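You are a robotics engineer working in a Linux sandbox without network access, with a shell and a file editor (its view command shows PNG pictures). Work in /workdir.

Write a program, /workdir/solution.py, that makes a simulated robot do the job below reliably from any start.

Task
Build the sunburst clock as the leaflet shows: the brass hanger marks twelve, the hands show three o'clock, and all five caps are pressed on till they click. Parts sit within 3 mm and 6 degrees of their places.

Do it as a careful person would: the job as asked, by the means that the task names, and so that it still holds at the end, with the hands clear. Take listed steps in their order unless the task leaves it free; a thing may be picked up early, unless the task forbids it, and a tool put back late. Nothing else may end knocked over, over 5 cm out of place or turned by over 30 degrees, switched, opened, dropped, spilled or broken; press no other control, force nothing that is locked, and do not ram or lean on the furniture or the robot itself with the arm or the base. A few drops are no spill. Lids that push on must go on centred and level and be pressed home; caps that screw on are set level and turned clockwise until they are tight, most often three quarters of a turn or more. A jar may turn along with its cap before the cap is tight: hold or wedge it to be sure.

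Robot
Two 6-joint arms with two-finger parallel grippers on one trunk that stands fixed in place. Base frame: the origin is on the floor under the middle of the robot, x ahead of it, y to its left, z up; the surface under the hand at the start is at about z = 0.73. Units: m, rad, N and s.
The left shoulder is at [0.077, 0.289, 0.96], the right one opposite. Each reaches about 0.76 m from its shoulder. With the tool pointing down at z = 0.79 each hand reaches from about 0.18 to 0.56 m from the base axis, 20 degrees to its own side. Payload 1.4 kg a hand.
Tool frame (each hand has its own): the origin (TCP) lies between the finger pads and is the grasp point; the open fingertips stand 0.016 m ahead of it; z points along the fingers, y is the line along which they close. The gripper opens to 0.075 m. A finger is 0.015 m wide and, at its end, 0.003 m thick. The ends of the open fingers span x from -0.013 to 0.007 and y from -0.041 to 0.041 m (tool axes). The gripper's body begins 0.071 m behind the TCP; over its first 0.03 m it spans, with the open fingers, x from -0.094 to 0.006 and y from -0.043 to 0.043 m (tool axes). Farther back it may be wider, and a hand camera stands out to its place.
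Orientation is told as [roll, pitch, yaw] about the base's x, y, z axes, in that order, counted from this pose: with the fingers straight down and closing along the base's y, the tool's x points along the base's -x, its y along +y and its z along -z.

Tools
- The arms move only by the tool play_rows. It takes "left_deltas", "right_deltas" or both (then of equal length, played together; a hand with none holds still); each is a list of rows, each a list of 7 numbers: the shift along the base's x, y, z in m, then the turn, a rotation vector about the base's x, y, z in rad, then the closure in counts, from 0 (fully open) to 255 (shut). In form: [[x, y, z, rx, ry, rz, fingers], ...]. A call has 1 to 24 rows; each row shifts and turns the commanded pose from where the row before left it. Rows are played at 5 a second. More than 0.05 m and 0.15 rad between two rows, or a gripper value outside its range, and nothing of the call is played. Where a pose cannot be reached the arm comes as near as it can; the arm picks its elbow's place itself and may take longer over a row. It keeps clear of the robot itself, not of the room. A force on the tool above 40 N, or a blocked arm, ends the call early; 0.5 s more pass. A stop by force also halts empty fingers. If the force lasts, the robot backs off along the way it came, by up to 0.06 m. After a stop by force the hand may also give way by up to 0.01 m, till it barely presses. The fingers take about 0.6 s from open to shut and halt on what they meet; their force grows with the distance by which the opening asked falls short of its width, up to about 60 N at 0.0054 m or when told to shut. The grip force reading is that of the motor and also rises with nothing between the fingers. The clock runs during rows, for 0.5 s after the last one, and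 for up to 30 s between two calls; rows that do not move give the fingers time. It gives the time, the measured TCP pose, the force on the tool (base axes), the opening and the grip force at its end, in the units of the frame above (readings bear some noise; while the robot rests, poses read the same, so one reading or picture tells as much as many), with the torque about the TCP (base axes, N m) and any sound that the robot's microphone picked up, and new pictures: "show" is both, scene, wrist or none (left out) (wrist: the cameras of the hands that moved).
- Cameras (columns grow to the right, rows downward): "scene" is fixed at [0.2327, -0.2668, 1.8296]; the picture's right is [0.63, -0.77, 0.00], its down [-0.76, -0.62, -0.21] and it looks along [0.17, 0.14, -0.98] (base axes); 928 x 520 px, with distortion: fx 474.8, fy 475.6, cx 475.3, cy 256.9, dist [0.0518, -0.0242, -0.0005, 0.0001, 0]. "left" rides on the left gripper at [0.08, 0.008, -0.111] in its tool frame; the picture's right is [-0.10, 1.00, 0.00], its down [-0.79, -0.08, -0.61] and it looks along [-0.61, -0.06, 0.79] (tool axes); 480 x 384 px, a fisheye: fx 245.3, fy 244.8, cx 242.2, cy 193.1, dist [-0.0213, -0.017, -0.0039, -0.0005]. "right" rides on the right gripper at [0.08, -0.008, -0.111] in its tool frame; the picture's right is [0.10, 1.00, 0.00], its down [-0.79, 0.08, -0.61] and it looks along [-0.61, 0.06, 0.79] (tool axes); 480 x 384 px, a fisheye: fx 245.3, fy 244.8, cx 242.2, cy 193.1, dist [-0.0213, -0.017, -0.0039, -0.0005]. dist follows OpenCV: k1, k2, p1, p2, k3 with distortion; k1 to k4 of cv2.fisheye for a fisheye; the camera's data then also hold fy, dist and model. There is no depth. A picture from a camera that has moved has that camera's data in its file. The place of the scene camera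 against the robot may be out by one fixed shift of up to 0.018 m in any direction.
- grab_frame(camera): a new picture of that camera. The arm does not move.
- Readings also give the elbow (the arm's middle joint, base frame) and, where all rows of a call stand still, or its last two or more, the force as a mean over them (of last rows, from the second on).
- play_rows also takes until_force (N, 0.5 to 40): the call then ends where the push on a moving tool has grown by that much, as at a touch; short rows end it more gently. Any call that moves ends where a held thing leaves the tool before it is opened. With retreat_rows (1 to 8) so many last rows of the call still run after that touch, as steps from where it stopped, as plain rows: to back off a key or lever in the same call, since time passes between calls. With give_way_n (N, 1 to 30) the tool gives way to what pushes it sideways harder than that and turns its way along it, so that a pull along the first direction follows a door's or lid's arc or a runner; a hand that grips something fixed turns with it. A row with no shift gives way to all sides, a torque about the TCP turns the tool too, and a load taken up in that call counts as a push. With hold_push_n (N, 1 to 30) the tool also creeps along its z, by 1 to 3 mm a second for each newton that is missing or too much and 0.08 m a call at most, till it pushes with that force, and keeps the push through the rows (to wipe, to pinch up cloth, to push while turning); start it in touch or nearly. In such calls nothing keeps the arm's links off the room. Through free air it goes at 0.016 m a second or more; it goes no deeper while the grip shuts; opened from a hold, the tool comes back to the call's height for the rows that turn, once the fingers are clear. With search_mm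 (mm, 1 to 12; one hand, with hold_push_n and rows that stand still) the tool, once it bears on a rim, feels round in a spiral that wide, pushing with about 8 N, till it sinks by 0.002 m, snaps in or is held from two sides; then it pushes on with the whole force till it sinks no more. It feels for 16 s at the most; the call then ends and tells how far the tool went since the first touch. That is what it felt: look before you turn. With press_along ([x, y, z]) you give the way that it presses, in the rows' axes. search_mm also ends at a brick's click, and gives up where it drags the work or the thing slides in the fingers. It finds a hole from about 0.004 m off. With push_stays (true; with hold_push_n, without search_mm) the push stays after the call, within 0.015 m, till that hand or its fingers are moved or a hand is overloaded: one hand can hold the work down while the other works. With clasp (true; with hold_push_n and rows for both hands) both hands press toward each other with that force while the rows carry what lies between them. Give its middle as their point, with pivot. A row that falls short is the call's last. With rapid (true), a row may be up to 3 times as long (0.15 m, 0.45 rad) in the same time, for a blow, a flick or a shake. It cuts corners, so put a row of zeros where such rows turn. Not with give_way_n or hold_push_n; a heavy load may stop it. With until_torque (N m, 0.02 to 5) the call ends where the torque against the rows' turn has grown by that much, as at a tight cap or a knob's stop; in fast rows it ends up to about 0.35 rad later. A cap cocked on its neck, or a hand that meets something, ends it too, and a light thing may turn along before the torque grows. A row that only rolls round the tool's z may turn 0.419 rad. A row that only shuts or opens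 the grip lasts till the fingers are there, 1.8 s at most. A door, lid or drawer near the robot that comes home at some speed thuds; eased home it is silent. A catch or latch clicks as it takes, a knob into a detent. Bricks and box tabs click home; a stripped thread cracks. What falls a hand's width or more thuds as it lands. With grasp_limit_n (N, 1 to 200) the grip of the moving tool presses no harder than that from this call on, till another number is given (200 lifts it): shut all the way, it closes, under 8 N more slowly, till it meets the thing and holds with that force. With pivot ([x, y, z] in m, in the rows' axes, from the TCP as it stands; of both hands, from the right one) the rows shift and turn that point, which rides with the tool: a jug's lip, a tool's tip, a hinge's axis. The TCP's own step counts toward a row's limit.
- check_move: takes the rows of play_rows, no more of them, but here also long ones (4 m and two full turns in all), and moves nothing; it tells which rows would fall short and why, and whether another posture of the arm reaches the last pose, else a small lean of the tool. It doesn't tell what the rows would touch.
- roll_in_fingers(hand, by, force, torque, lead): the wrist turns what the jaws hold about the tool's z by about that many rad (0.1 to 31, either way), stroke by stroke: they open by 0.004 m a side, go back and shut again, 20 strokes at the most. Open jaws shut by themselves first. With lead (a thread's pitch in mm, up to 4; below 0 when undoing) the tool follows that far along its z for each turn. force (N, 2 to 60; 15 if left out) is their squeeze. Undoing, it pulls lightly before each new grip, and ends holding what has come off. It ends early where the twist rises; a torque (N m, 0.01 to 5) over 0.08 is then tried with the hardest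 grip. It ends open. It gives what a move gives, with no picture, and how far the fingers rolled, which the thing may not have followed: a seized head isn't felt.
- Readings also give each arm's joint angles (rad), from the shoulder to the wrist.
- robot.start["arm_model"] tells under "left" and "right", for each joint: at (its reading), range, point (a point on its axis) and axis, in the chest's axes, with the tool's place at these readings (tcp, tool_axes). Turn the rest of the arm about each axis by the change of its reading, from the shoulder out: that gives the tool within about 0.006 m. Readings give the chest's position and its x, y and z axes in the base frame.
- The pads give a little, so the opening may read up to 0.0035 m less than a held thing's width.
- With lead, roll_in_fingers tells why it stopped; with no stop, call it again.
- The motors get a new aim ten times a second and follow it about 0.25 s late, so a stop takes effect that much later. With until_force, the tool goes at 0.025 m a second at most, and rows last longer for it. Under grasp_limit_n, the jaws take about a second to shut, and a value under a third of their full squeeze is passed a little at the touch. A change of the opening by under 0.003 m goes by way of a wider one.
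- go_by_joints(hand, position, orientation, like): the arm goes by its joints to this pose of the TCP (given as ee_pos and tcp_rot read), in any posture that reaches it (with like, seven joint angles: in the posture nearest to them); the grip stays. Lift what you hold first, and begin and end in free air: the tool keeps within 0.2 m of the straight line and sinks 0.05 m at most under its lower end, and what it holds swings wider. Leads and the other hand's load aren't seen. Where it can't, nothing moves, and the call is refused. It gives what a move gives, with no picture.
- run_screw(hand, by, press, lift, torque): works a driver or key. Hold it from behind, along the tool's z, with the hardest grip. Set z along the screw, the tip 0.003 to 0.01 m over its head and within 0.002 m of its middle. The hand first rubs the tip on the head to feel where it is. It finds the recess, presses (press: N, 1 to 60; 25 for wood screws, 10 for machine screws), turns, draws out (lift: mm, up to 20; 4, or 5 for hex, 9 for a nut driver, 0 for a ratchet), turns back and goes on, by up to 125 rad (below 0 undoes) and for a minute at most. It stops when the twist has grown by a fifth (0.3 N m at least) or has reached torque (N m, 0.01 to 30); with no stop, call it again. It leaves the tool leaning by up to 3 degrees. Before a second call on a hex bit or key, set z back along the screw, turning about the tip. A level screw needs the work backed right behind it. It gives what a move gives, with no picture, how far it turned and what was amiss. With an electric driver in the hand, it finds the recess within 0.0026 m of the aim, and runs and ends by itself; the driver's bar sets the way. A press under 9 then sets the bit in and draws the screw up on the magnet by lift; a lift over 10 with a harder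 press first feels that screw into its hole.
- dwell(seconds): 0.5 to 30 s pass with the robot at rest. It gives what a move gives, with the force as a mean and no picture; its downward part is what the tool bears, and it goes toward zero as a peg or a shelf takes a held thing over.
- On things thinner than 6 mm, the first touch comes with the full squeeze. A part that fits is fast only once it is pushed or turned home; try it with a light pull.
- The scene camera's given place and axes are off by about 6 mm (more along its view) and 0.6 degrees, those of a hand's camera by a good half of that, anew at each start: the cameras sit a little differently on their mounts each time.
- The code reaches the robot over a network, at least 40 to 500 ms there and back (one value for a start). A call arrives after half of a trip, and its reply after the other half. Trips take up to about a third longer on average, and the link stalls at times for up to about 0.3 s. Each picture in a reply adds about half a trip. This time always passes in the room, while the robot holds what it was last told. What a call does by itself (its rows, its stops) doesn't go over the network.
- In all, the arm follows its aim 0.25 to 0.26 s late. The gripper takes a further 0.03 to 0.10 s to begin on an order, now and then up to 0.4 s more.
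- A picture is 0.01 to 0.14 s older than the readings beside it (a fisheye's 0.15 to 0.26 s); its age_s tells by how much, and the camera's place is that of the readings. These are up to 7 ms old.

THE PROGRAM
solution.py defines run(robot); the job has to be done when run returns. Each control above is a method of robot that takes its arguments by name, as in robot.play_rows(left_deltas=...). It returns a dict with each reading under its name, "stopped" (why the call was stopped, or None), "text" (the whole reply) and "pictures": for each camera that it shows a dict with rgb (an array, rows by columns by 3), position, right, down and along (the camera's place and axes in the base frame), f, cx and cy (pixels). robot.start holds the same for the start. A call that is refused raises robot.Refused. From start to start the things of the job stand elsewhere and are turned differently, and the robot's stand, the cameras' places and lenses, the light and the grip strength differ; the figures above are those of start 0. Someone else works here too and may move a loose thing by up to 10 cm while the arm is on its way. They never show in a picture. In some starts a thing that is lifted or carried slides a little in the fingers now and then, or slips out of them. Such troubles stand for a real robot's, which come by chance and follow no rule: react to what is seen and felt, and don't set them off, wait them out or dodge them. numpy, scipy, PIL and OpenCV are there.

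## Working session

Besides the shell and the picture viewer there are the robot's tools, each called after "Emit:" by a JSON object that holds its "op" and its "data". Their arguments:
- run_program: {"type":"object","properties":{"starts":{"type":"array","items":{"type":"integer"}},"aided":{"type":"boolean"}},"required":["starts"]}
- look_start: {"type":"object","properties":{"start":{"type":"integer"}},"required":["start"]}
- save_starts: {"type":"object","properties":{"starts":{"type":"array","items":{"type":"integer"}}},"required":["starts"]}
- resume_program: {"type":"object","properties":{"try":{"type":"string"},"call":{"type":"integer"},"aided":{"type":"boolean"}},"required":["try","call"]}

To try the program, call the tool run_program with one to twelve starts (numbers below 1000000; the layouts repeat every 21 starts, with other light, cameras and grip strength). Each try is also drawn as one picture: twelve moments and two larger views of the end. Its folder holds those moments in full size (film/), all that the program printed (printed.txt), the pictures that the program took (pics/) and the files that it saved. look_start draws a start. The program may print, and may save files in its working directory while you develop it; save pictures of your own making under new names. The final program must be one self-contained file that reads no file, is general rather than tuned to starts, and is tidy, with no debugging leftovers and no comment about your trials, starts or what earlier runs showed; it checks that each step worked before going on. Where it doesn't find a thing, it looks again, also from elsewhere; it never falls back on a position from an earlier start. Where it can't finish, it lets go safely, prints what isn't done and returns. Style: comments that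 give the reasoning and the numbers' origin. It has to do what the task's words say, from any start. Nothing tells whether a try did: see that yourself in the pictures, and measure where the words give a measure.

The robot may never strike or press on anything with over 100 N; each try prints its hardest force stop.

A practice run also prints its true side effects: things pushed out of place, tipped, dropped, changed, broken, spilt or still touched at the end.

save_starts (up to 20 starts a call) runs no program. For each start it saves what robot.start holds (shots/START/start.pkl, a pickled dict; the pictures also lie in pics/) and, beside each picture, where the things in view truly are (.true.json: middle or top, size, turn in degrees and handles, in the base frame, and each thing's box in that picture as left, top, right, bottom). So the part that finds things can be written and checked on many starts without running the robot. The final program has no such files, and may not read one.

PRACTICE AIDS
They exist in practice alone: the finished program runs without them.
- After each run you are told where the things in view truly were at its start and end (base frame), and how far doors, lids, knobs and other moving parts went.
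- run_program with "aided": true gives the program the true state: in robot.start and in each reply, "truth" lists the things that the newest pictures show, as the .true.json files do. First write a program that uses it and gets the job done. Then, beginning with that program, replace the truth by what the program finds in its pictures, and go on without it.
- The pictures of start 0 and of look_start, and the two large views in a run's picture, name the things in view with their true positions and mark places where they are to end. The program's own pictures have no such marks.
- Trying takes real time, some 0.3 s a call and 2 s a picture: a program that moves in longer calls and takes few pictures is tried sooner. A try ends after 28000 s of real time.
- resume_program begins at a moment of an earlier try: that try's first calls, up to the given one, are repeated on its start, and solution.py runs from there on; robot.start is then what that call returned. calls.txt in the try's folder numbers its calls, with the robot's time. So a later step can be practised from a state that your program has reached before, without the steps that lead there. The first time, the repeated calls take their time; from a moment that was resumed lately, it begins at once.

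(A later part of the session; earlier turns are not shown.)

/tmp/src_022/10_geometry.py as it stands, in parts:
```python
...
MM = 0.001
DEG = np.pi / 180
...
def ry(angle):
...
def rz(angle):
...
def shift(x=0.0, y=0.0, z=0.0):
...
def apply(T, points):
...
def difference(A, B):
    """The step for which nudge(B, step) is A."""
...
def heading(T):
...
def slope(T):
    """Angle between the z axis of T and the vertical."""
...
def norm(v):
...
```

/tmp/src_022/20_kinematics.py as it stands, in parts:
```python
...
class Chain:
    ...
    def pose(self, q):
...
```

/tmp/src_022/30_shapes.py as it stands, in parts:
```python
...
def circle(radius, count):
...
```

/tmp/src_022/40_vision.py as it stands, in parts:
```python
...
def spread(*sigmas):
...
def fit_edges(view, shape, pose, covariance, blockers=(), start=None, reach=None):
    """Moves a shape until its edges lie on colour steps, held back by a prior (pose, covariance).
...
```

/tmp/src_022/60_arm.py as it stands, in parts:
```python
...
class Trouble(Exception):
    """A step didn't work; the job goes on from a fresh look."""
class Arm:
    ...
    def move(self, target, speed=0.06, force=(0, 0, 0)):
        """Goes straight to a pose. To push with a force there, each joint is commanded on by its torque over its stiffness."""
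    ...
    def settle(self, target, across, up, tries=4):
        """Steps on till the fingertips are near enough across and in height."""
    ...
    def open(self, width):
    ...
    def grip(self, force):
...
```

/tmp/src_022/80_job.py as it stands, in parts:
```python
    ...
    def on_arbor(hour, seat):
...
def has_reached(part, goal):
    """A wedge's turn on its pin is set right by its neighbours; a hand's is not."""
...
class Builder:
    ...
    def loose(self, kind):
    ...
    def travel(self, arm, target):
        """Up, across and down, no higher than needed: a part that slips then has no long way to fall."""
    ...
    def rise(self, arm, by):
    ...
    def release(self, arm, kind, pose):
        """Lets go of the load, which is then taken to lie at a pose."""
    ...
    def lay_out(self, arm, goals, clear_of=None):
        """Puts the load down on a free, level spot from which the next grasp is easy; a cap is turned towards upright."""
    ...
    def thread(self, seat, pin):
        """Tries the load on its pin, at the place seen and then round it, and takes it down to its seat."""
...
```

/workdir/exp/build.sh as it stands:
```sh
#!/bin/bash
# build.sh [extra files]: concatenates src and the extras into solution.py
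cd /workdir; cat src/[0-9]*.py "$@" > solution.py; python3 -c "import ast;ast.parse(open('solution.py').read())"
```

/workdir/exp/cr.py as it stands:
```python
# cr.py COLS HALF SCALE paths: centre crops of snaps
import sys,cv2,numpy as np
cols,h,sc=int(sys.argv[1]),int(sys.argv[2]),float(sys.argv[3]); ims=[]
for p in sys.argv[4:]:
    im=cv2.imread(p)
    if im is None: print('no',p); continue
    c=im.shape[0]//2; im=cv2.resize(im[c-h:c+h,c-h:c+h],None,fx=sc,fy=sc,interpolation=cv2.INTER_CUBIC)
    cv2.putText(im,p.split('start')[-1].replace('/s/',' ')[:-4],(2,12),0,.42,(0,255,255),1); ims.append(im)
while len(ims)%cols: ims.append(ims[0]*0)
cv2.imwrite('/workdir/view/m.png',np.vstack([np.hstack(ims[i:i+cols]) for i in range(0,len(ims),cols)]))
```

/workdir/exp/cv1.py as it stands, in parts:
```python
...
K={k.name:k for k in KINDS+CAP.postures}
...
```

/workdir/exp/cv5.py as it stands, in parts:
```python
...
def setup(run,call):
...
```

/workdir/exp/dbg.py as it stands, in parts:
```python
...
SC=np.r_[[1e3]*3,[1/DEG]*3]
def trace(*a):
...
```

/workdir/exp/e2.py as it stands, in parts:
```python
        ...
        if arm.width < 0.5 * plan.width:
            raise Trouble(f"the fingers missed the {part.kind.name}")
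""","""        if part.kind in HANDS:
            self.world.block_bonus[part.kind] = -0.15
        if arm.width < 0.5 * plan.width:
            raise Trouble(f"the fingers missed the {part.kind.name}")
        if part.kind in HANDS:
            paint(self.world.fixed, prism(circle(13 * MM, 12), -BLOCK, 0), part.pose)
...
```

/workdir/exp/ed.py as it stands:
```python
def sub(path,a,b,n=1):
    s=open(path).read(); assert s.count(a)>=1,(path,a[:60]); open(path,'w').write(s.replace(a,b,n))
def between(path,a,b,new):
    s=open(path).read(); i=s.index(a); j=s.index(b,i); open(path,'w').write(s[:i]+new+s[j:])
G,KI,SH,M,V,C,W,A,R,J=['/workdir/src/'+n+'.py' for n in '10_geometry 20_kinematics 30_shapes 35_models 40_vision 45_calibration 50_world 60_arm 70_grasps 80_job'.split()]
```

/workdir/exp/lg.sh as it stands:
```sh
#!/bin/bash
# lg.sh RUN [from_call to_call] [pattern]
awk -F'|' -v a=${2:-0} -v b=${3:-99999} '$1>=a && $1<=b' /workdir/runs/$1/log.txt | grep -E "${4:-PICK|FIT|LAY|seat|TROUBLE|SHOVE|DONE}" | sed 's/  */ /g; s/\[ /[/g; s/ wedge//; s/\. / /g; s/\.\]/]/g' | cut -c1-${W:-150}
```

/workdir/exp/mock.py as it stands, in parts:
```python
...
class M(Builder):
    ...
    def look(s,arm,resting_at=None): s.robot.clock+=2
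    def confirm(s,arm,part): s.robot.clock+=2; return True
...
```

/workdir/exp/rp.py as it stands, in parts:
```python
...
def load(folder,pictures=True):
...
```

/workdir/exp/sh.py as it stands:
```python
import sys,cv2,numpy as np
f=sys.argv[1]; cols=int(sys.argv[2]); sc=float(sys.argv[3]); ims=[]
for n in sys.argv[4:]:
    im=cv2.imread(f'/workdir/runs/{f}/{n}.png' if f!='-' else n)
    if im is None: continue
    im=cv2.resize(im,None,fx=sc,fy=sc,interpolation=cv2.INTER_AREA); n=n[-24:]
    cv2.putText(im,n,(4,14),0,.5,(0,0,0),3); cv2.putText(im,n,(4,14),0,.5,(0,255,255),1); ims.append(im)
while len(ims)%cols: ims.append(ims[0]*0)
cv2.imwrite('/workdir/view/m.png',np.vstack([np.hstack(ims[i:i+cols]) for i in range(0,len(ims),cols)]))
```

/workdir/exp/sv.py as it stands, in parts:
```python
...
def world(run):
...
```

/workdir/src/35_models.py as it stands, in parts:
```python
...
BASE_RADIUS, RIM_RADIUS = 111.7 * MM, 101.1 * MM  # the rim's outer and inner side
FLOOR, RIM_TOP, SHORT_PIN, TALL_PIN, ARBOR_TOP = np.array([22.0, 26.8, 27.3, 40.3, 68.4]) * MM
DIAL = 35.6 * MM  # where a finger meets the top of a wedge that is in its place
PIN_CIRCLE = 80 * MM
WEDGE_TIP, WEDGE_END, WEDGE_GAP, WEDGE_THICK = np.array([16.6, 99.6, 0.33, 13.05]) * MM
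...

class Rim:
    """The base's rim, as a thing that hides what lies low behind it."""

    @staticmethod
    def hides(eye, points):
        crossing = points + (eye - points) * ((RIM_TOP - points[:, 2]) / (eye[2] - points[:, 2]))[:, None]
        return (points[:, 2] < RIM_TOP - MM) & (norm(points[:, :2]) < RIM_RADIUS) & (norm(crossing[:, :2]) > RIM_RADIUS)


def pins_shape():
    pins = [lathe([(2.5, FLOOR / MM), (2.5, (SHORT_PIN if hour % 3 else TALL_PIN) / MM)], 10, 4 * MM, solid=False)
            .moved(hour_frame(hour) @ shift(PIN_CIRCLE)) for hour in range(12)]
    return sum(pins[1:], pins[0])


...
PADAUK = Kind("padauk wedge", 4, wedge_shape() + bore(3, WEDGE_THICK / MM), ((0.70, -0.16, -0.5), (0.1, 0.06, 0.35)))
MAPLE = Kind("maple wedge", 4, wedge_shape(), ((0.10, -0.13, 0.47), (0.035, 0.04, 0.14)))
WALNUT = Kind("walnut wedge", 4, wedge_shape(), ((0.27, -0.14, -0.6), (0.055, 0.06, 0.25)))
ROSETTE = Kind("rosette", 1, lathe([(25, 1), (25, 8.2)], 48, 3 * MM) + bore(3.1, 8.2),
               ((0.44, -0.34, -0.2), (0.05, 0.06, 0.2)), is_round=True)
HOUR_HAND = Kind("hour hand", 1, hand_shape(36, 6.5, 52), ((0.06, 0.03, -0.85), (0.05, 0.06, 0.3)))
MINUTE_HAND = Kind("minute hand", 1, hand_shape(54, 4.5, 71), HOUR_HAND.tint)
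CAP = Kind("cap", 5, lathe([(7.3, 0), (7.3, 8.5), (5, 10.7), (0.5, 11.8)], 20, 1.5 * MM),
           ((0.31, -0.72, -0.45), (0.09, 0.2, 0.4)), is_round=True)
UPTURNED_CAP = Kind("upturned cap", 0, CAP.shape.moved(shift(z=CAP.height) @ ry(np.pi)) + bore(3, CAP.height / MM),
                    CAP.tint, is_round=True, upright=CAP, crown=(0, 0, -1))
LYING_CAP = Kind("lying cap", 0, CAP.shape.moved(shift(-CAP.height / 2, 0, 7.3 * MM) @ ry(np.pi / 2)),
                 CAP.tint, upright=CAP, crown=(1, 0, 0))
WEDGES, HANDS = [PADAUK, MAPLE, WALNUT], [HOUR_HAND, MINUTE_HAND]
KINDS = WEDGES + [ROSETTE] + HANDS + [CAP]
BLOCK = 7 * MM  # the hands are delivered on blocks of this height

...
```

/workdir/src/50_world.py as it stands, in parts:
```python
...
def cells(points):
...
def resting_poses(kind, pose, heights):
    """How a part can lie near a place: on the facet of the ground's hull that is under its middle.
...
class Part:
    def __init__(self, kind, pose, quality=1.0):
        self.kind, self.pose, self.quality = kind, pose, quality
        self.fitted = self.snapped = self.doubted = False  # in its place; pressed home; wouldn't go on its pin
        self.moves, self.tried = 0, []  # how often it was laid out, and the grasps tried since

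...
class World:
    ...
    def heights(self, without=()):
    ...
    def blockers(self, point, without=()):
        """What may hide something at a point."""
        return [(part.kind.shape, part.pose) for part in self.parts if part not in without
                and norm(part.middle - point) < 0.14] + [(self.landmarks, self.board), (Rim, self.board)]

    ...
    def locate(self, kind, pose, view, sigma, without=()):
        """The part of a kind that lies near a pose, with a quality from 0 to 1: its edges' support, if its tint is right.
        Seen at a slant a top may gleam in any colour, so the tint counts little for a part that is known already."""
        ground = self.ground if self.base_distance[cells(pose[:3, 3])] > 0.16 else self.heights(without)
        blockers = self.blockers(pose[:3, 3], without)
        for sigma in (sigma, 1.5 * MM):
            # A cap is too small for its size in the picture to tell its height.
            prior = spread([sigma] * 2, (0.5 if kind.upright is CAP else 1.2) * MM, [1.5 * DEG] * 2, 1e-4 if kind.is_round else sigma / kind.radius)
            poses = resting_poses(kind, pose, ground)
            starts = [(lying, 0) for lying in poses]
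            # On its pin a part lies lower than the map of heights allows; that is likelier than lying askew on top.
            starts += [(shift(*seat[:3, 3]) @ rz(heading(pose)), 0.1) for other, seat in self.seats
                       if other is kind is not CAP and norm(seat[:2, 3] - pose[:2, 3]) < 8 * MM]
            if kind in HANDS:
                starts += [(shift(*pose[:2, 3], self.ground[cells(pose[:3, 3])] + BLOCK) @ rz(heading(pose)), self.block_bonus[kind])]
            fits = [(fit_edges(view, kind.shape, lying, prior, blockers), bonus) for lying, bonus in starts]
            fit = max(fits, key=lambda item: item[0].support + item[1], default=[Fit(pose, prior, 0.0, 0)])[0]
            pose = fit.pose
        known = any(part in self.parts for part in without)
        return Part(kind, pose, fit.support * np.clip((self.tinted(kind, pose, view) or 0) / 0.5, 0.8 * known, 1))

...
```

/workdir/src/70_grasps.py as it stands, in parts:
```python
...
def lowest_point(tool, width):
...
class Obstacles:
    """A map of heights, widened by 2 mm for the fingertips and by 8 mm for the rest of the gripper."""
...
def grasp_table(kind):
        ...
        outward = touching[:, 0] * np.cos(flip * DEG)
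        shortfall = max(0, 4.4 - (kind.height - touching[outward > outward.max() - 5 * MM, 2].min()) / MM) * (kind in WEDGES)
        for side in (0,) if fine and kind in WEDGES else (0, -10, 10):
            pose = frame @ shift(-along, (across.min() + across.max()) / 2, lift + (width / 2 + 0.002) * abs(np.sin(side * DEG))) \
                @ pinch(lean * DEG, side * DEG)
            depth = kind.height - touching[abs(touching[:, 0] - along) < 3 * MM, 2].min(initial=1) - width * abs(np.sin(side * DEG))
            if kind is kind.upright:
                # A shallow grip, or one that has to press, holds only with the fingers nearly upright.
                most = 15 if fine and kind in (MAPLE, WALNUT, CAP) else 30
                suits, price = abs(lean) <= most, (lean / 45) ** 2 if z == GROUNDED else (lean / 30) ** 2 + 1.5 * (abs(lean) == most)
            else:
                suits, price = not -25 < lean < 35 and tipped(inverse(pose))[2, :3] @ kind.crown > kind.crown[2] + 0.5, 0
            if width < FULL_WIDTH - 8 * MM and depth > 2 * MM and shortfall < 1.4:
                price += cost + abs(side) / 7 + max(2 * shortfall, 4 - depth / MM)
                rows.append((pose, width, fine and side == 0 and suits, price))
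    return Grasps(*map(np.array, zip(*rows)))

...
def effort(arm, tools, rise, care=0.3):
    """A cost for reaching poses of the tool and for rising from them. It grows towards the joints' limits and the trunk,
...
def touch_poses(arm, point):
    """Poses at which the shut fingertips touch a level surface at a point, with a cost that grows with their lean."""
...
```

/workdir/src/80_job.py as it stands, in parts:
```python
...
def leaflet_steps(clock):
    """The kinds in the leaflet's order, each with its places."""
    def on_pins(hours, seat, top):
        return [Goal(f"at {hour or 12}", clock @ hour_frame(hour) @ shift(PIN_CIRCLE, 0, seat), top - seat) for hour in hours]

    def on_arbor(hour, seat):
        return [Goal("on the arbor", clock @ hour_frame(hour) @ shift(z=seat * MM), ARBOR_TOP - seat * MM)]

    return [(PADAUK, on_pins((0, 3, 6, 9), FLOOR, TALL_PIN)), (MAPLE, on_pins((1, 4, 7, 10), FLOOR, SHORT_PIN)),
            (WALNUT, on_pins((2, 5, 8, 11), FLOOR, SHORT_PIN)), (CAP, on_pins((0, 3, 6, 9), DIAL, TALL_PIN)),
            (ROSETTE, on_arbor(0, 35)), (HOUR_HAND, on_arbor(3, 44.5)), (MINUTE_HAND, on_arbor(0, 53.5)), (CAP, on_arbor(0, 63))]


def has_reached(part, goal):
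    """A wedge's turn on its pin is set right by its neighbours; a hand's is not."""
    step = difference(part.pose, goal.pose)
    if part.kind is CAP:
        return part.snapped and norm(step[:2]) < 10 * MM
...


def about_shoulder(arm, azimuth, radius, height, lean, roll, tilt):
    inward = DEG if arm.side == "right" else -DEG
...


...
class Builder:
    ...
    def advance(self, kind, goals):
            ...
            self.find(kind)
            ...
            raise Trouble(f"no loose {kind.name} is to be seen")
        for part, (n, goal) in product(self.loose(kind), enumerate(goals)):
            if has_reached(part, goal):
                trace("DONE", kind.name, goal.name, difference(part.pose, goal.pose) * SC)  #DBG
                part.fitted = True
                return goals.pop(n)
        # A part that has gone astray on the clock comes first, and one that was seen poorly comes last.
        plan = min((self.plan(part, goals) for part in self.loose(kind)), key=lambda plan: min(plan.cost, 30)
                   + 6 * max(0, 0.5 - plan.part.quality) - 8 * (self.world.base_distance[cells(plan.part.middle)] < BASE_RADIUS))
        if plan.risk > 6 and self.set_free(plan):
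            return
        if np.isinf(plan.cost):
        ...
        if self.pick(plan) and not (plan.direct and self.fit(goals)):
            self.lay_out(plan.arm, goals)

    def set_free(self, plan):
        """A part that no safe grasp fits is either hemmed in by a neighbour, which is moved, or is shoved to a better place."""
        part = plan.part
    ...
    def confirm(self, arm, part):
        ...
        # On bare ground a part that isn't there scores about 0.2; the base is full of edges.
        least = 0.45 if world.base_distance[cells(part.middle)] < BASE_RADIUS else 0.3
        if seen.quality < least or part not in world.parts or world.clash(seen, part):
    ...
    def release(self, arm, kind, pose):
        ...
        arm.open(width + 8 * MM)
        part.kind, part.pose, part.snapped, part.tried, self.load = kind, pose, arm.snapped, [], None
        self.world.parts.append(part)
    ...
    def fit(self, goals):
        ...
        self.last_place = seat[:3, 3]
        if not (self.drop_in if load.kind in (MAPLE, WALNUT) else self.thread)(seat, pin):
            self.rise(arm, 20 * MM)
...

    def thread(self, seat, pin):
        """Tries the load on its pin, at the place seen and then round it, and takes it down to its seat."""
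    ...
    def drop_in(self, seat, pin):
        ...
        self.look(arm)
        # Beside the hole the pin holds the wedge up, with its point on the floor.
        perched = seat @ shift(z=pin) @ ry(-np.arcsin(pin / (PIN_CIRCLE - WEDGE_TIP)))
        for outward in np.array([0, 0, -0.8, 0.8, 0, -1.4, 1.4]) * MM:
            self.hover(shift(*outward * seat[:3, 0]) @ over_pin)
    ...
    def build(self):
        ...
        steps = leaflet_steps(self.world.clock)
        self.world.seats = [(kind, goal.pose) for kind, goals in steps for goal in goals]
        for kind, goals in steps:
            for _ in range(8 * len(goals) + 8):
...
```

View /workdir/view/m.png

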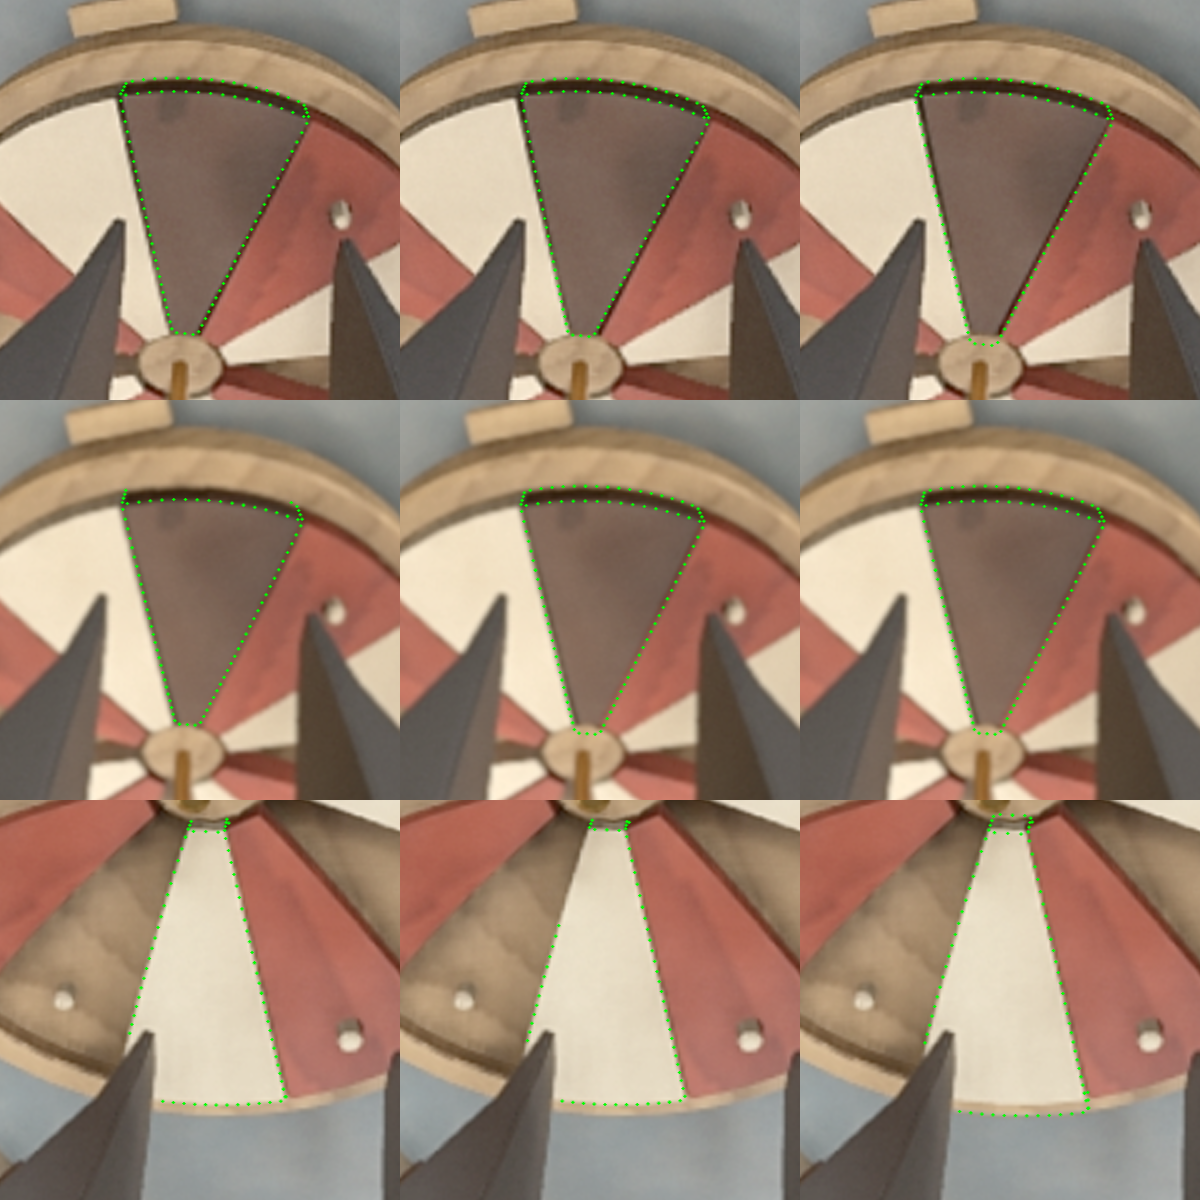

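```bash
cd /workdir/exp; cat > e35.py <<'EOF'
from ed import *
# the rim hides next to nothing: out again
between(M,'class Rim:','def pins_shape():','')
sub(W,', (Rim, self.board)]',']')
sub(M,'WEDGES, HANDS = [PADAUK, MAPLE, WALNUT], [HOUR_HAND, MINUTE_HAND]\n','WEDGES, HANDS = [PADAUK, MAPLE, WALNUT], [HOUR_HAND, MINUTE_HAND]\nINLAYS = [MAPLE, WALNUT]  # they go onto short pins, between wedges that are in their places\n')
sub(R,'kind in (MAPLE, WALNUT, CAP)','kind in (*INLAYS, CAP)')
sub(J,'''(ROSETTE, on_arbor(0, 35)), (HOUR_HAND, on_arbor(3, 44.5)), (MINUTE_HAND, on_arbor(0, 53.5)), (CAP, on_arbor(0, 63))]''',
'''(ROSETTE, on_arbor(0, 35.3)), (HOUR_HAND, on_arbor(3, 45.2)), (MINUTE_HAND, on_arbor(0, 54.2)), (CAP, on_arbor(0, 63.5))]''')
between(J,'def has_reached(part, goal):','def about_shoulder','''def is_over(part, goal):
    """A picture tells a place to some 3 mm. A wedge's turn on its pin is set right by its neighbours; a hand's is not."""
    step = difference(part.pose, goal.pose)
    return norm(step[:2]) < 4.5 * MM and (part.kind.is_round or abs(step[5]) < (4 if part.kind in HANDS else 9) * DEG)


def perched_on(seat):
    """Beside its hole a short pin holds a wedge up, with its point on the floor."""
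    return seat @ shift(z=SHORT_PIN - FLOOR) @ ry(-np.arcsin((SHORT_PIN - FLOOR) / (PIN_CIRCLE - WEDGE_TIP)))


''')
between(J,'        for part, (n, goal) in product(self.loose(kind), enumerate(goals)):','        if plan.risk > 6','''        for part, (n, goal) in product(self.loose(kind), enumerate(goals)):
            if is_over(part, goal) and self.is_down(part, goal):
                trace("DONE", kind.name, goal.name, difference(part.pose, goal.pose) * SC)  #DBG
                part.fitted, part.pose = True, shift(*goal.pose[:3, 3]) @ rz(heading(part.pose))
                return goals.pop(n)
        # A part that has gone astray on the clock comes first, and one that was seen poorly comes last.
        astray = [part for part in self.loose(kind) if self.world.base_distance[cells(part.middle)] < BASE_RADIUS]
        plan = min((self.plan(part, goals) for part in astray or self.loose(kind)),
                   key=lambda plan: min(plan.cost, 30) + 6 * max(0, 0.5 - plan.part.quality))
''')
sub(J,'''            self.lay_out(plan.arm, goals)

''','''            self.lay_out(plan.arm, goals)
            plan.part.tried = [(plan.arm, plan.grasp)] * bool(plan.direct)

''')
sub(J,'least = 0.45 if world','least = 0.38 if world')
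sub(J,'''            raise Trouble(f"the fingers missed the {part.kind.name}")
''','''            raise Trouble(f"the fingers missed the {part.kind.name}")
        # A cap is 14.6 mm across and 11.8 mm high, and the pads give by about 0.6 mm.
        if part.kind in (CAP, UPTURNED_CAP) and arm.width < 12.5 * MM:
            part.kind, part.pose = LYING_CAP, shift(*part.pose[:3, 3]) @ rz(np.arctan2(arm.pose[1, 1], arm.pose[0, 1]))
            raise Trouble("the cap lies on its side")
''')
sub(J,'part.kind, part.pose, part.snapped, part.tried, self.load = kind, pose, arm.snapped, [], None','part.kind, part.pose, part.is_home, part.tried, self.load = kind, pose, arm.snapped, [], None')
between(J,'        if not (self.drop_in if load.kind in (MAPLE, WALNUT) else self.thread)(seat, pin):','    def thread(self','''        if not (self.drop_in if load.kind in INLAYS else self.thread)(seat, pin):
            self.rise(arm, 20 * MM)
            load.part.moves -= 1
            load.part.doubted = True
            return False
        is_home = self.touches_dial() if load.kind in INLAYS else arm.snapped
        part = self.release(arm, load.kind, seat)
        part.is_home = is_home
        if not is_home:
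            self.confirm(arm, part)
        return True

    def is_down(self, part, goal):
        """A cap is heard to go home. The dark gaps round an inlaid wedge make it seem higher than it is, so it is felt."""
        arm = self.fitter
        if part.kind in INLAYS and not part.is_home:
            tools, costs = touch_poses(arm, apply(goal.pose, np.array([-7 * MM, 0, WEDGE_THICK + 14 * MM])))
            room = Obstacles(self.world.heights([part])).room(shift(z=-12 * MM) @ tools, 0.0)
            costs += effort(arm, tools, -19 * MM) + 0.3 * norm(difference(tools, arm.pose)[:, 3:]) + 10 * (room < 0)
            self.travel(arm, tools[costs.argmin()])
            arm.grip(15)
            self.look(arm)
            arm.settle(tools[costs.argmin()], 2 * MM, 5 * MM, 2)
            part.is_home = self.touches_dial()
            self.rise(arm, 20 * MM)
            if not part.is_home and part.pose[2, 3] < goal.pose[2, 3] + 3 * MM:
                part.pose = perched_on(goal.pose)
        return part.is_home if part.kind in (*INLAYS, CAP) else abs(part.pose[2, 3] - goal.pose[2, 3]) < 3 * MM

    def touches_dial(self):
        """Lowers the shut fingertips. True if they stop at the dial's height; a wedge on top of its pin is 5 mm higher."""
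        arm, dial = self.fitter, self.world.clock[2, 3] + DIAL
        arm.move(shift(z=dial - 6 * MM - lowest_point(arm.pose, 0.0)) @ arm.pose, 0.03)
        trace("   felt", (lowest_point(arm.pose, 0.0) - dial) * 1e3)  #DBG
        is_level = abs(lowest_point(arm.pose, 0.0) - dial) < 2.6 * MM
        self.rise(arm, 8 * MM)
        return is_level

''')
sub(J,'part.kind, part.pose, part.is_home, part.tried, self.load = kind, pose, arm.snapped, [], None','part.kind, part.pose, part.is_home, part.tried, self.load = kind, pose, arm.snapped, [], None')
between(J,'        # Beside the hole the pin holds the wedge up','        for outward in','        perched = perched_on(seat)\n')
sub(J,'''        self.world.seats = [(kind, goal.pose) for kind, goals in steps for goal in goals]
''','''        self.world.seats = [(kind, goal.pose) for kind, goals in steps for goal in goals if kind is not CAP]
        self.world.seats += [(kind, perched_on(seat)) for kind, seat in self.world.seats if kind in INLAYS]
''')
between(W,'            starts += [(shift(*seat[:3, 3]) @ rz(heading(pose)), 0.1)','            if kind in HANDS:','''            starts += [(seat @ rz(heading(pose) - heading(seat)), 0.1) for other, seat in self.seats
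                       if other is kind and norm(seat[:2, 3] - pose[:2, 3]) < 8 * MM]
''')
sub(W,'self.fitted = self.snapped = self.doubted = False  # in its place; pressed home; wouldn\'t go on its pin','self.fitted = self.is_home = self.doubted = False  # done with; heard or felt to be down; wouldn\'t go on its pin')
EOF
python3 e35.py; ./build.sh exp/dbg.py; grep -n "snapped\|has_reached" ../src/*.py mock.py | cut -c1-170; ./lg.sh 022_start0 0 2000 'PICK|SHOVE|TROUBLE|LAY|gripped|behind|seen|gone' | head -60
```

```text
../src/60_arm.py:25:        self.q, self.snapped = None, False
../src/60_arm.py:48:        self.snapped = self.snapped if home == off else home > off
../src/80_job.py:339:        arm.snapped = False
../src/80_job.py:366:        part.kind, part.pose, part.is_home, part.tried, self.load = kind, pose, arm.snapped, [], None
../src/80_job.py:509:        is_home = self.touches_dial() if load.kind in INLAYS else arm.snapped
../src/80_job.py:582:            if not arm.snapped:
../src/80_job.py:584:                trace("   pressed", force, arm.miss(start) * 1e3, arm.reply["right_ft_force"], arm.snapped)  #DBG
../src/80_job.py:586:        arm.move(start, force=(0, 0, -4 * arm.snapped))
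../src/80_job.py:587:        return arm.snapped
../src/80_job.py:640:        if load and arm.width > 0.4 * load.width and not arm.snapped:
46|76 PICK padauk [368.4 -449.3 744.1] right cost 1.38 risk 0.36 direct fine lean 0.0 turn 0.0 z 5.0 w 43.0 57.0
50|91 seen padauk 0.75 [-0.4 0.8 1.6 0.4 -0.1 -0 ]
54|98 gripped 43.2 [1.2 -0.4 0.3]
68|119 PICK padauk [402.6 -219.1 771.2] right cost 0.64 risk 0.32 direct fine lean 0.0 turn 0.0 z 5.0 w 43.0 57.0
71|123 seen padauk 0.42 [-0.1 -0.1 0.3 0.2 -0.8 0.1]
73|127 PICK padauk [402.9 -220.4 769.7] right cost 1.45 risk 1.12 direct fine lean 15.0 turn 0.0 z 5.0 w 43.0 57.0
75|131 seen padauk 0.52 [-0.7 1.1 2.7 1.2 2 -0.4]
78|136 TROUBLE the right arm stopped: stopped in row 2 (right hand): the held thing left the tool; the commanded pose is now the measured one
82|140 PICK padauk [402.5 -219.4 772.1] right cost 1.87 risk 1.53 direct fine lean 15.0 turn 0.0 z 5.0 w 43.0 57.0
85|144 seen padauk 0.26 [-6.9 5.1 13.4 -6.6 12.6 -4.4]
87|149 PICK padauk [379.8 -230.4 782.1] right cost 0.97 risk 0.63 direct fine lean 15.0 turn 0.0 z 5.0 w 43.0 57.0
89|153 seen padauk 0.42 [1.2 0.6 -4.2 18.1 -3.6 3.8]
96|169 PICK padauk [379.5 -230.6 783 ] right cost 1.84 risk 0.81 direct fine lean 7.0 turn 0.0 z 5.0 w 43.0 57.0
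99|180 seen padauk 0.45 [3 1.4 6.7 57.3 52 -6.7]
105|192 PICK padauk [381.6 -232.1 780.6] right cost 2.1 risk 1.77 direct fine lean 15.0 turn 0.0 z 5.0 w 43.0 57.0
107|199 seen padauk 0.26 [-0 2.8 1.2 8.8 4.1 4.5]
109|203 PICK padauk [382.7 -231.8 782.3] right cost 2.41 risk 2.03 direct fine lean 26.0 turn 0.0 z 5.0 w 46.0 60.0
112|209 seen padauk 0.34 [0.3 1.8 2.8 -13.9 0.8 -0.7]
118|222 PICK padauk [381.4 -232 781.4] right cost 2.93 risk 2.61 direct fine lean 7.0 turn 0.0 z 5.0 w 43.0 57.0
121|229 seen padauk 0.31 [-3.7 2.4 7.9 -26.2 5.8 -8.1]
123|233 PICK padauk [379.9 -230.6 782.8] right cost 3.2 risk 2.85 direct fine lean 22.0 turn 0.0 z 5.0 w 43.0 57.0
125|238 seen padauk 0.28 [3.2 1.8 -4.2 19.7 0 -0.2]
131|250 PICK padauk [381.2 -232.3 781.6] right cost 4.19 risk 3.87 direct fine lean 0.0 turn 0.0 z 5.0 w 43.0 57.0
133|255 seen padauk 0.3 [-1.8 -2.7 8.2 16.2 31.7 8 ]
135|259 PICK padauk [382.6 -231.8 781.7] right cost 4.6 risk 4.23 direct fine lean 26.0 turn 0.0 z 5.0 w 46.0 60.0
138|264 seen padauk 0.33 [0.3 1.6 -1.7 6.3 2.2 -1.7]
142|274 PICK padauk [381.8 -233 783.1] right cost 5.25 risk 4.91 direct fine lean 22.0 turn 0.0 z 5.0 w 43.0 57.0
145|281 seen padauk 0.24 [4.1 -2.3 6.9 -40.4 -3.8 16.6]
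151|293 PICK padauk [381.1 -232.3 782.4] right cost 5.97 risk 5.62 direct fine lean 15.0 turn 0.0 z 5.0 w 43.0 57.0
153|298 seen padauk 0.31 [-0.6 -1.9 -3.6 6.4 -2.8 2.6]
160|313 PICK walnut [472.7 -363.6 745 ] right cost 5.06 risk 0.36 fine lean 7.0 turn 0.0 z 8.0 w 43.0 57.0
163|324 seen walnut 0.75 [1.1 -0.4 0.4 -1.3 0.1 0.3]
170|336 gripped 41.8 [0.2 -0.1 0.4]
172|338 LAY walnut [380 -460 739] cost 2.07 onward 0.32 spare 15.28
178|348 PICK padauk [275.8 -142.3 737.1] right cost 4.2 risk 0.2 lean 0.0 turn 0.0 z 1.5 w 46.0 60.0
181|354 seen padauk 0.14 [0.4 -3.5 0.1 -0.3 -0 3.3]
181|354 PICK walnut [386.4 -364.5 744.6] right cost 4.34 risk 0.34 fine lean 0.0 turn 0.0 z 8.0 w 43.0 57.0
185|363 seen walnut 0.57 [-1.6 0.3 1.9 1.9 0.7 0.4]
190|372 gripped 41.0 [1.2 -0.4 1.2]
192|374 LAY walnut [320 -660 730] cost 2.42 onward 0.38 spare 26.74
200|389 SHOVE padauk [381.9 -231.8 781.6] right risk 6.32 gain 5.39 [1.8 -3.9 -14.6] 11.0 lean 0.0 0.14
205|406 seen padauk 0.48 [-1.1 1.6 0.2 12.4 5.8 -0.5]
205|406 SHOVE padauk [381.9 -232.6 781.9] left risk 6.32 gain 5.89 [-129.8 -7.5 0 ] 11.0 lean 45.0 1.68
212|433 seen padauk 0.3 [0.5 -2 10.3 -16.3 18.6 -0.2]
216|445 SHOVE padauk [381 -231.7 780.2] right risk 6.35 gain 5.93 [-29.4 -6.1 0 ] 6.0 lean 0.0 0.15
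220|458 seen padauk 0.46 [-2.6 1.1 -1.4 9.3 -1.9 9.8]
220|458 PICK padauk [288.1 -94.4 735.7] right cost 5.17 risk 1.17 fine lean 0.0 turn 0.0 z 5.0 w 43.0 50.0
224|469 seen padauk 0.59 [-0.7 -0.6 0.3 0.7 0.9 -0.2]
230|480 gripped 42.3 [-0.7 -0.8 -1.1]
232|481 LAY padauk [420 0 739] cost 2.41 onward 0.65 spare 19.17
239|494 SHOVE padauk [376.8 -231.1 780.2] right risk 6.37 gain 5.88 [-37.2 -33.4 0 ] 6.0 lean 5.0 0.15
243|509 seen padauk 0.5 [1.7 1.5 1.5 13.5 9 -10.6]
243|509 SHOVE padauk [381.2 -233.5 781.6] right risk 6.39 gain 4.81 [-24.7 -65.5 0 ] 11.0 lean 0.0 0.17
247|521 seen padauk 0.52 [2.4 0.6 -1 -11.2 -4.9 3.3]
247|521 SHOVE padauk [382.5 -230.4 780.5] right risk 6.45 gain 5.16 [1.8 -3.9 -14.6] 11.0 lean 0.0 0.14
251|532 seen padauk 0.49 [-2.8 -2.3 8.2 -6.1 20.3 -2.1]
251|532 PICK padauk [383 -232.1 784.7] right cost 5.23 risk 4.87 direct fine lean 28.0 turn 0.0 z 5.0 w 43.0 57.0
254|539 seen padauk 0.28 [1.4 -1.2 0.2 29.5 16.2 3 ]
261|556 PICK padauk [379.8 -230.7 783.1] left cost 5.54 risk 1.54 lean 15.0 turn -20.0 z 1.5 w 50.99 64.99
264|565 seen padauk 0.64 [-3.2 1.5 -7.1 10.4 -3.1 0 ]
```

```bash
cd /workdir/exp; python3 cr.py 5 85 0.5 $(ls ../runs/022_start0/s/*seen.jpg | sed -n '2,16p'); ./lg.sh 022_start0 264 2000 'PICK|SHOVE|TROUBLE|LAY|gripped|behind|seen|gone' | grep -n -A16 "padauk \[6[6-9]" | cut -c1-170 | head -50
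```

```text
18:374|767 SHOVE padauk [680.8 86.2 736.1] right risk inf gain 12.38 [-0.5 4.3 -14.6] 11.0 lean 50.0 1.94
19-378|778 seen padauk 0.77 [0.9 1.7 -0.7 -0.5 0.2 0.2]
20-380|783 behind [-0.9 -1.9 -3.5]
21-380|783 behind [-0.9 -1.9 -3.5]
22-383|786 seen padauk 0.73 [0.5 0.8 -0.1 0.6 0.1 -0.4]
23:383|786 PICK padauk [681.7 95.9 735.4] left cost 9.87 risk 5.17 lean 45.0 turn 10.0 z 6.0 w 31.33 45.33
24-388|800 seen padauk 0.59 [-0.6 1.1 1.2 0.3 -0 -0.4]
25-393|809 TROUBLE the fingers didn't get down beside the padauk
26:396|812 PICK padauk [681 97.1 736.6] left cost 7.89 risk 3.89 lean 45.0 turn 10.0 z 1.5 w 33.58 47.58
27-399|815 seen padauk 0.62 [0.1 -0.6 0 -0.2 -0.1 0.3]
28-404|826 gripped 30.2 [-3.8 2.3 1.5]
29-405|828 TROUBLE the left arm stopped: stopped in row 5 (left hand): the held thing left the tool; the commanded pose is now the measured one
30-411|835 SHOVE padauk [729.3 85.9 736 ] left risk inf gain 9.33 [-57.8 -93.6 0 ] 11.0 lean 55.0 9.44
31-416|850 seen padauk 0.84 [8 -2.8 -2 -0.4 -0.1 0.2]
32-420|860 behind [-0.1 1.1 -1.4]
33-420|860 behind [-0.1 1.1 -1.4]
34:423|863 gone padauk [679.5 -10.5 733.9]
35-423|863 seen padauk 0.0 [-3.2 1.1 2.3 -2.5 0.1 0.3]
36-425|868 SHOVE padauk [721.7 76.5 736.5] left risk inf gain 11.59 [-20.2 108.1 0 ] 6.0 lean 55.0 9.34
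37-430|883 seen padauk 0.76 [3.9 1.7 -1.6 0.2 0.2 -0.2]
38-433|891 behind [2.4 21.5 -10.2]
39-434|894 behind [-0.8 -16.2 1.2]
40-438|900 gone padauk [705.5 186.3 735 ]
41-438|900 seen padauk 0.0 [-1.7 -0.4 1 -1.3 -0.8 -0.4]
42-440|904 SHOVE padauk [721 79.4 736 ] left risk inf gain 11.75 [-17.6 88.3 0 ] 6.0 lean 55.0 8.63
43-444|915 seen padauk 0.76 [7 -0.5 -1.2 0.1 0.5 0.2]
44-447|924 behind [-15.7 27 -53.3]
45-448|927 behind [-8.4 -9.3 -11.6]
46-452|933 gone padauk [710.4 167.1 734.9]
47-452|933 seen padauk 0.01 [-0.9 -0.2 1.4 -0.5 -0.2 -0.7]
```

View /workdir/view/m.png

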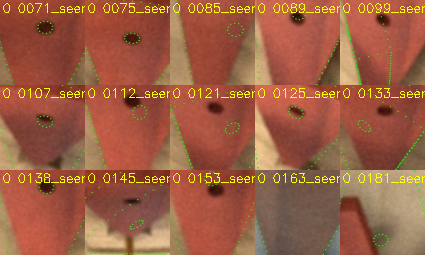

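```bash
cd /workdir/exp; python3 sh.py - 4 0.5 $(ls ../runs/022_start0/s/*seen.jpg | sed -n '2,13p')
```

```text
(no output)
```

View /workdir/view/m.png

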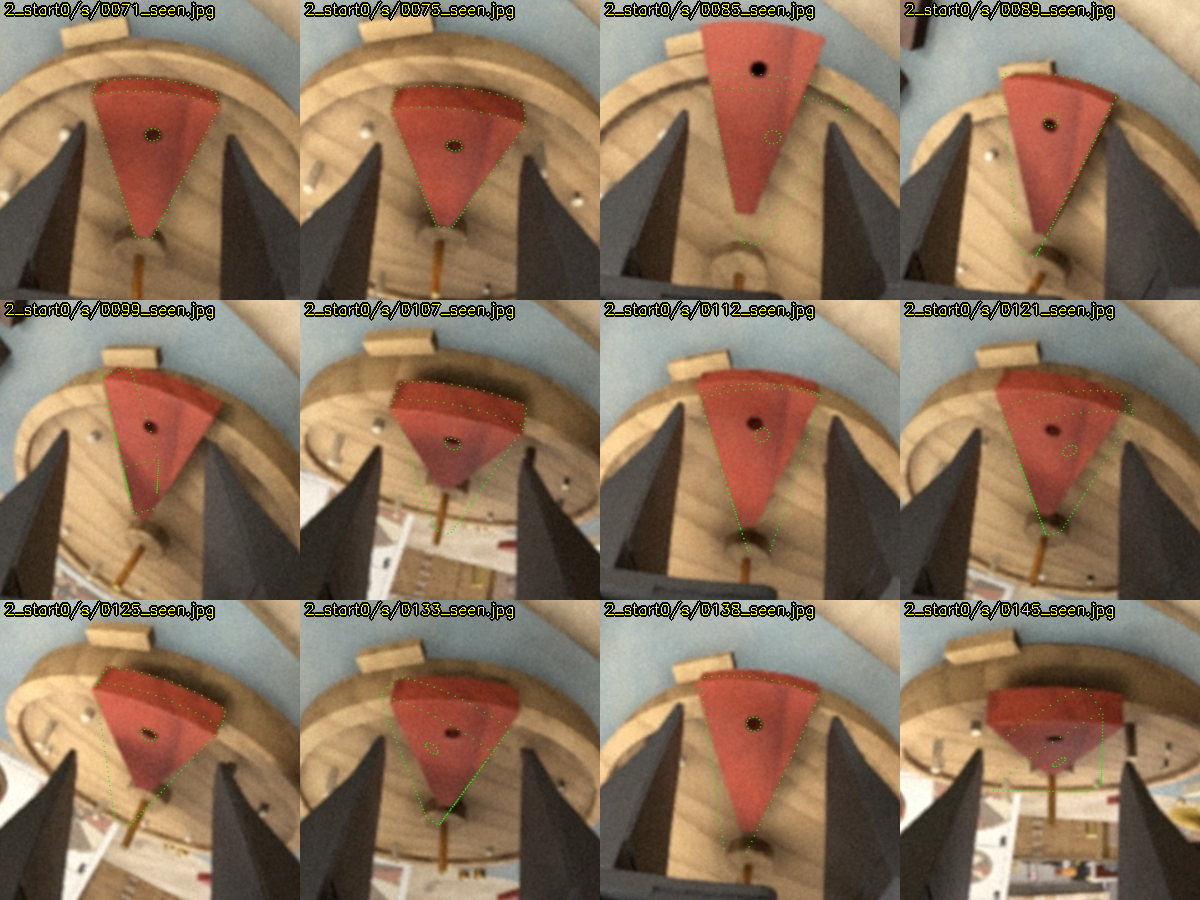

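```bash
cd /workdir/exp; cat > cv6.py <<'EOF'
from cv5 import *
def free(W,me,v):
    bl=W.blockers(me.middle,[me]); k=me.kind
    level=shift(*me.pose[:2,3])@rz(heading(me.pose)); fits=[]
    starts=[me.pose]+resting_poses(k,me.pose,W.ground)[:1]+resting_poses(k,me.pose,W.heights([me]))[:2]
    for s in starts:
        for step in np.vstack([(0,0),circle(8*MM,5)]):
            T=shift(*step)@s
            for sig in (4*MM,2*MM): f=fit_edges(v,k.shape,T,spread([sig]*3,[sig/k.radius]*3),bl); T=f.pose
            fits.append(f)
    return max(fits,key=lambda f:f.support)
for run in (0,13,5,11,20):
  board,clock,D=pickle.load(open(f'/tmp/cv/022_start{run}.pkl','rb')); n=0
  for d in D:
    if not d['onbase'] or d['q']>0.56 or K[d['kind']] not in WEDGES or d['lens']['file'] is None: continue
    W,v,me,g=setup(run,d['call']); t0=time.process_time(); f=free(W,me,v); n+=1
    if n>14: break
    print(run,d['call'],d['kind'][:6],'%.2f'%d['q'],Part(me.kind,d['pose']).middle*1e3,'-> %.2f'%f.support,Part(me.kind,f.pose).middle*1e3,'tilt %.0f'%(slope(f.pose)/DEG),'%.1fs'%(time.process_time()-t0))
EOF
OMP_NUM_THREADS=1 python3 cv6.py
```

```text
0 68 padauk 0.45 [ 402.57 -219.08  771.25] -> 0.58 [ 400.42 -220.42  774.46] tilt 7 0.4s
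0 71 padauk 0.42 [ 402.42 -219.24  771.72] -> 0.56 [ 400.57 -220.29  774.18] tilt 7 0.4s
0 75 padauk 0.52 [ 402.46 -219.41  772.14] -> 0.59 [ 401.59 -219.93  772.96] tilt 6 0.4s
0 85 padauk 0.26 [ 396.93 -214.78  782.18] -> 0.36 [ 395.01 -219.56  774.79] tilt 22 0.4s
0 89 padauk 0.42 [ 379.91 -232.18  780.8 ] -> 0.67 [ 383.42 -232.25  771.4 ] tilt 4 0.5s
0 99 padauk 0.45 [ 387.09 -235.01  784.09] -> 0.74 [ 382.41 -231.64  773.59] tilt 0 0.4s
0 107 padauk 0.26 [ 381.92 -230.34  782.09] -> 0.59 [ 382.74 -231.36  774.28] tilt 1 0.4s
0 112 padauk 0.34 [ 383.23 -227.49  783.52] -> 0.62 [ 381.65 -231.35  774.6 ] tilt 1 0.4s
0 121 padauk 0.31 [ 379.66 -227.03  784.97] -> 0.59 [ 382.35 -231.59  773.91] tilt 1 0.4s
0 125 padauk 0.28 [ 383.16 -232.05  780.88] -> 0.69 [ 382.48 -231.56  774.3 ] tilt 0 0.4s
0 133 padauk 0.30 [ 383.57 -235.97  785.03] -> 0.59 [ 382.14 -231.59  774.46] tilt 1 0.4s
0 138 padauk 0.33 [ 383.41 -231.61  780.26] -> 0.61 [ 381.78 -231.39  774.57] tilt 1 0.4s
0 145 padauk 0.24 [ 383.01 -227.18  784.72] -> 0.55 [ 382.73 -231.32  774.57] tilt 0 0.4s
0 153 padauk 0.31 [ 379.72 -235.12  779.65] -> 0.48 [ 381.11 -232.19  775.35] tilt 1 0.4s
13 107 padauk 0.52 [ 404.65 -219.68  771.67] -> 0.62 [ 403.19 -220.51  773.8 ] tilt 7 0.4s
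13 355 maple  0.47 [ 464.75 -252.95  768.2 ] -> 0.54 [ 463.46 -250.17  780.17] tilt 7 0.4s
13 864 maple  0.37 [ 397.69 -185.31  776.64] -> 0.42 [ 396.54 -186.86  771.59] tilt 12 0.3s
5 520 maple  0.19 [ 465.16 -231.78  784.44] -> 0.19 [ 462.27 -225.49  788.36] tilt 5 0.4s
20 94 padauk 0.52 [ 463.25 -252.95  768.06] -> 0.52 [ 463.24 -253.12  768.19] tilt 0 0.4s
```

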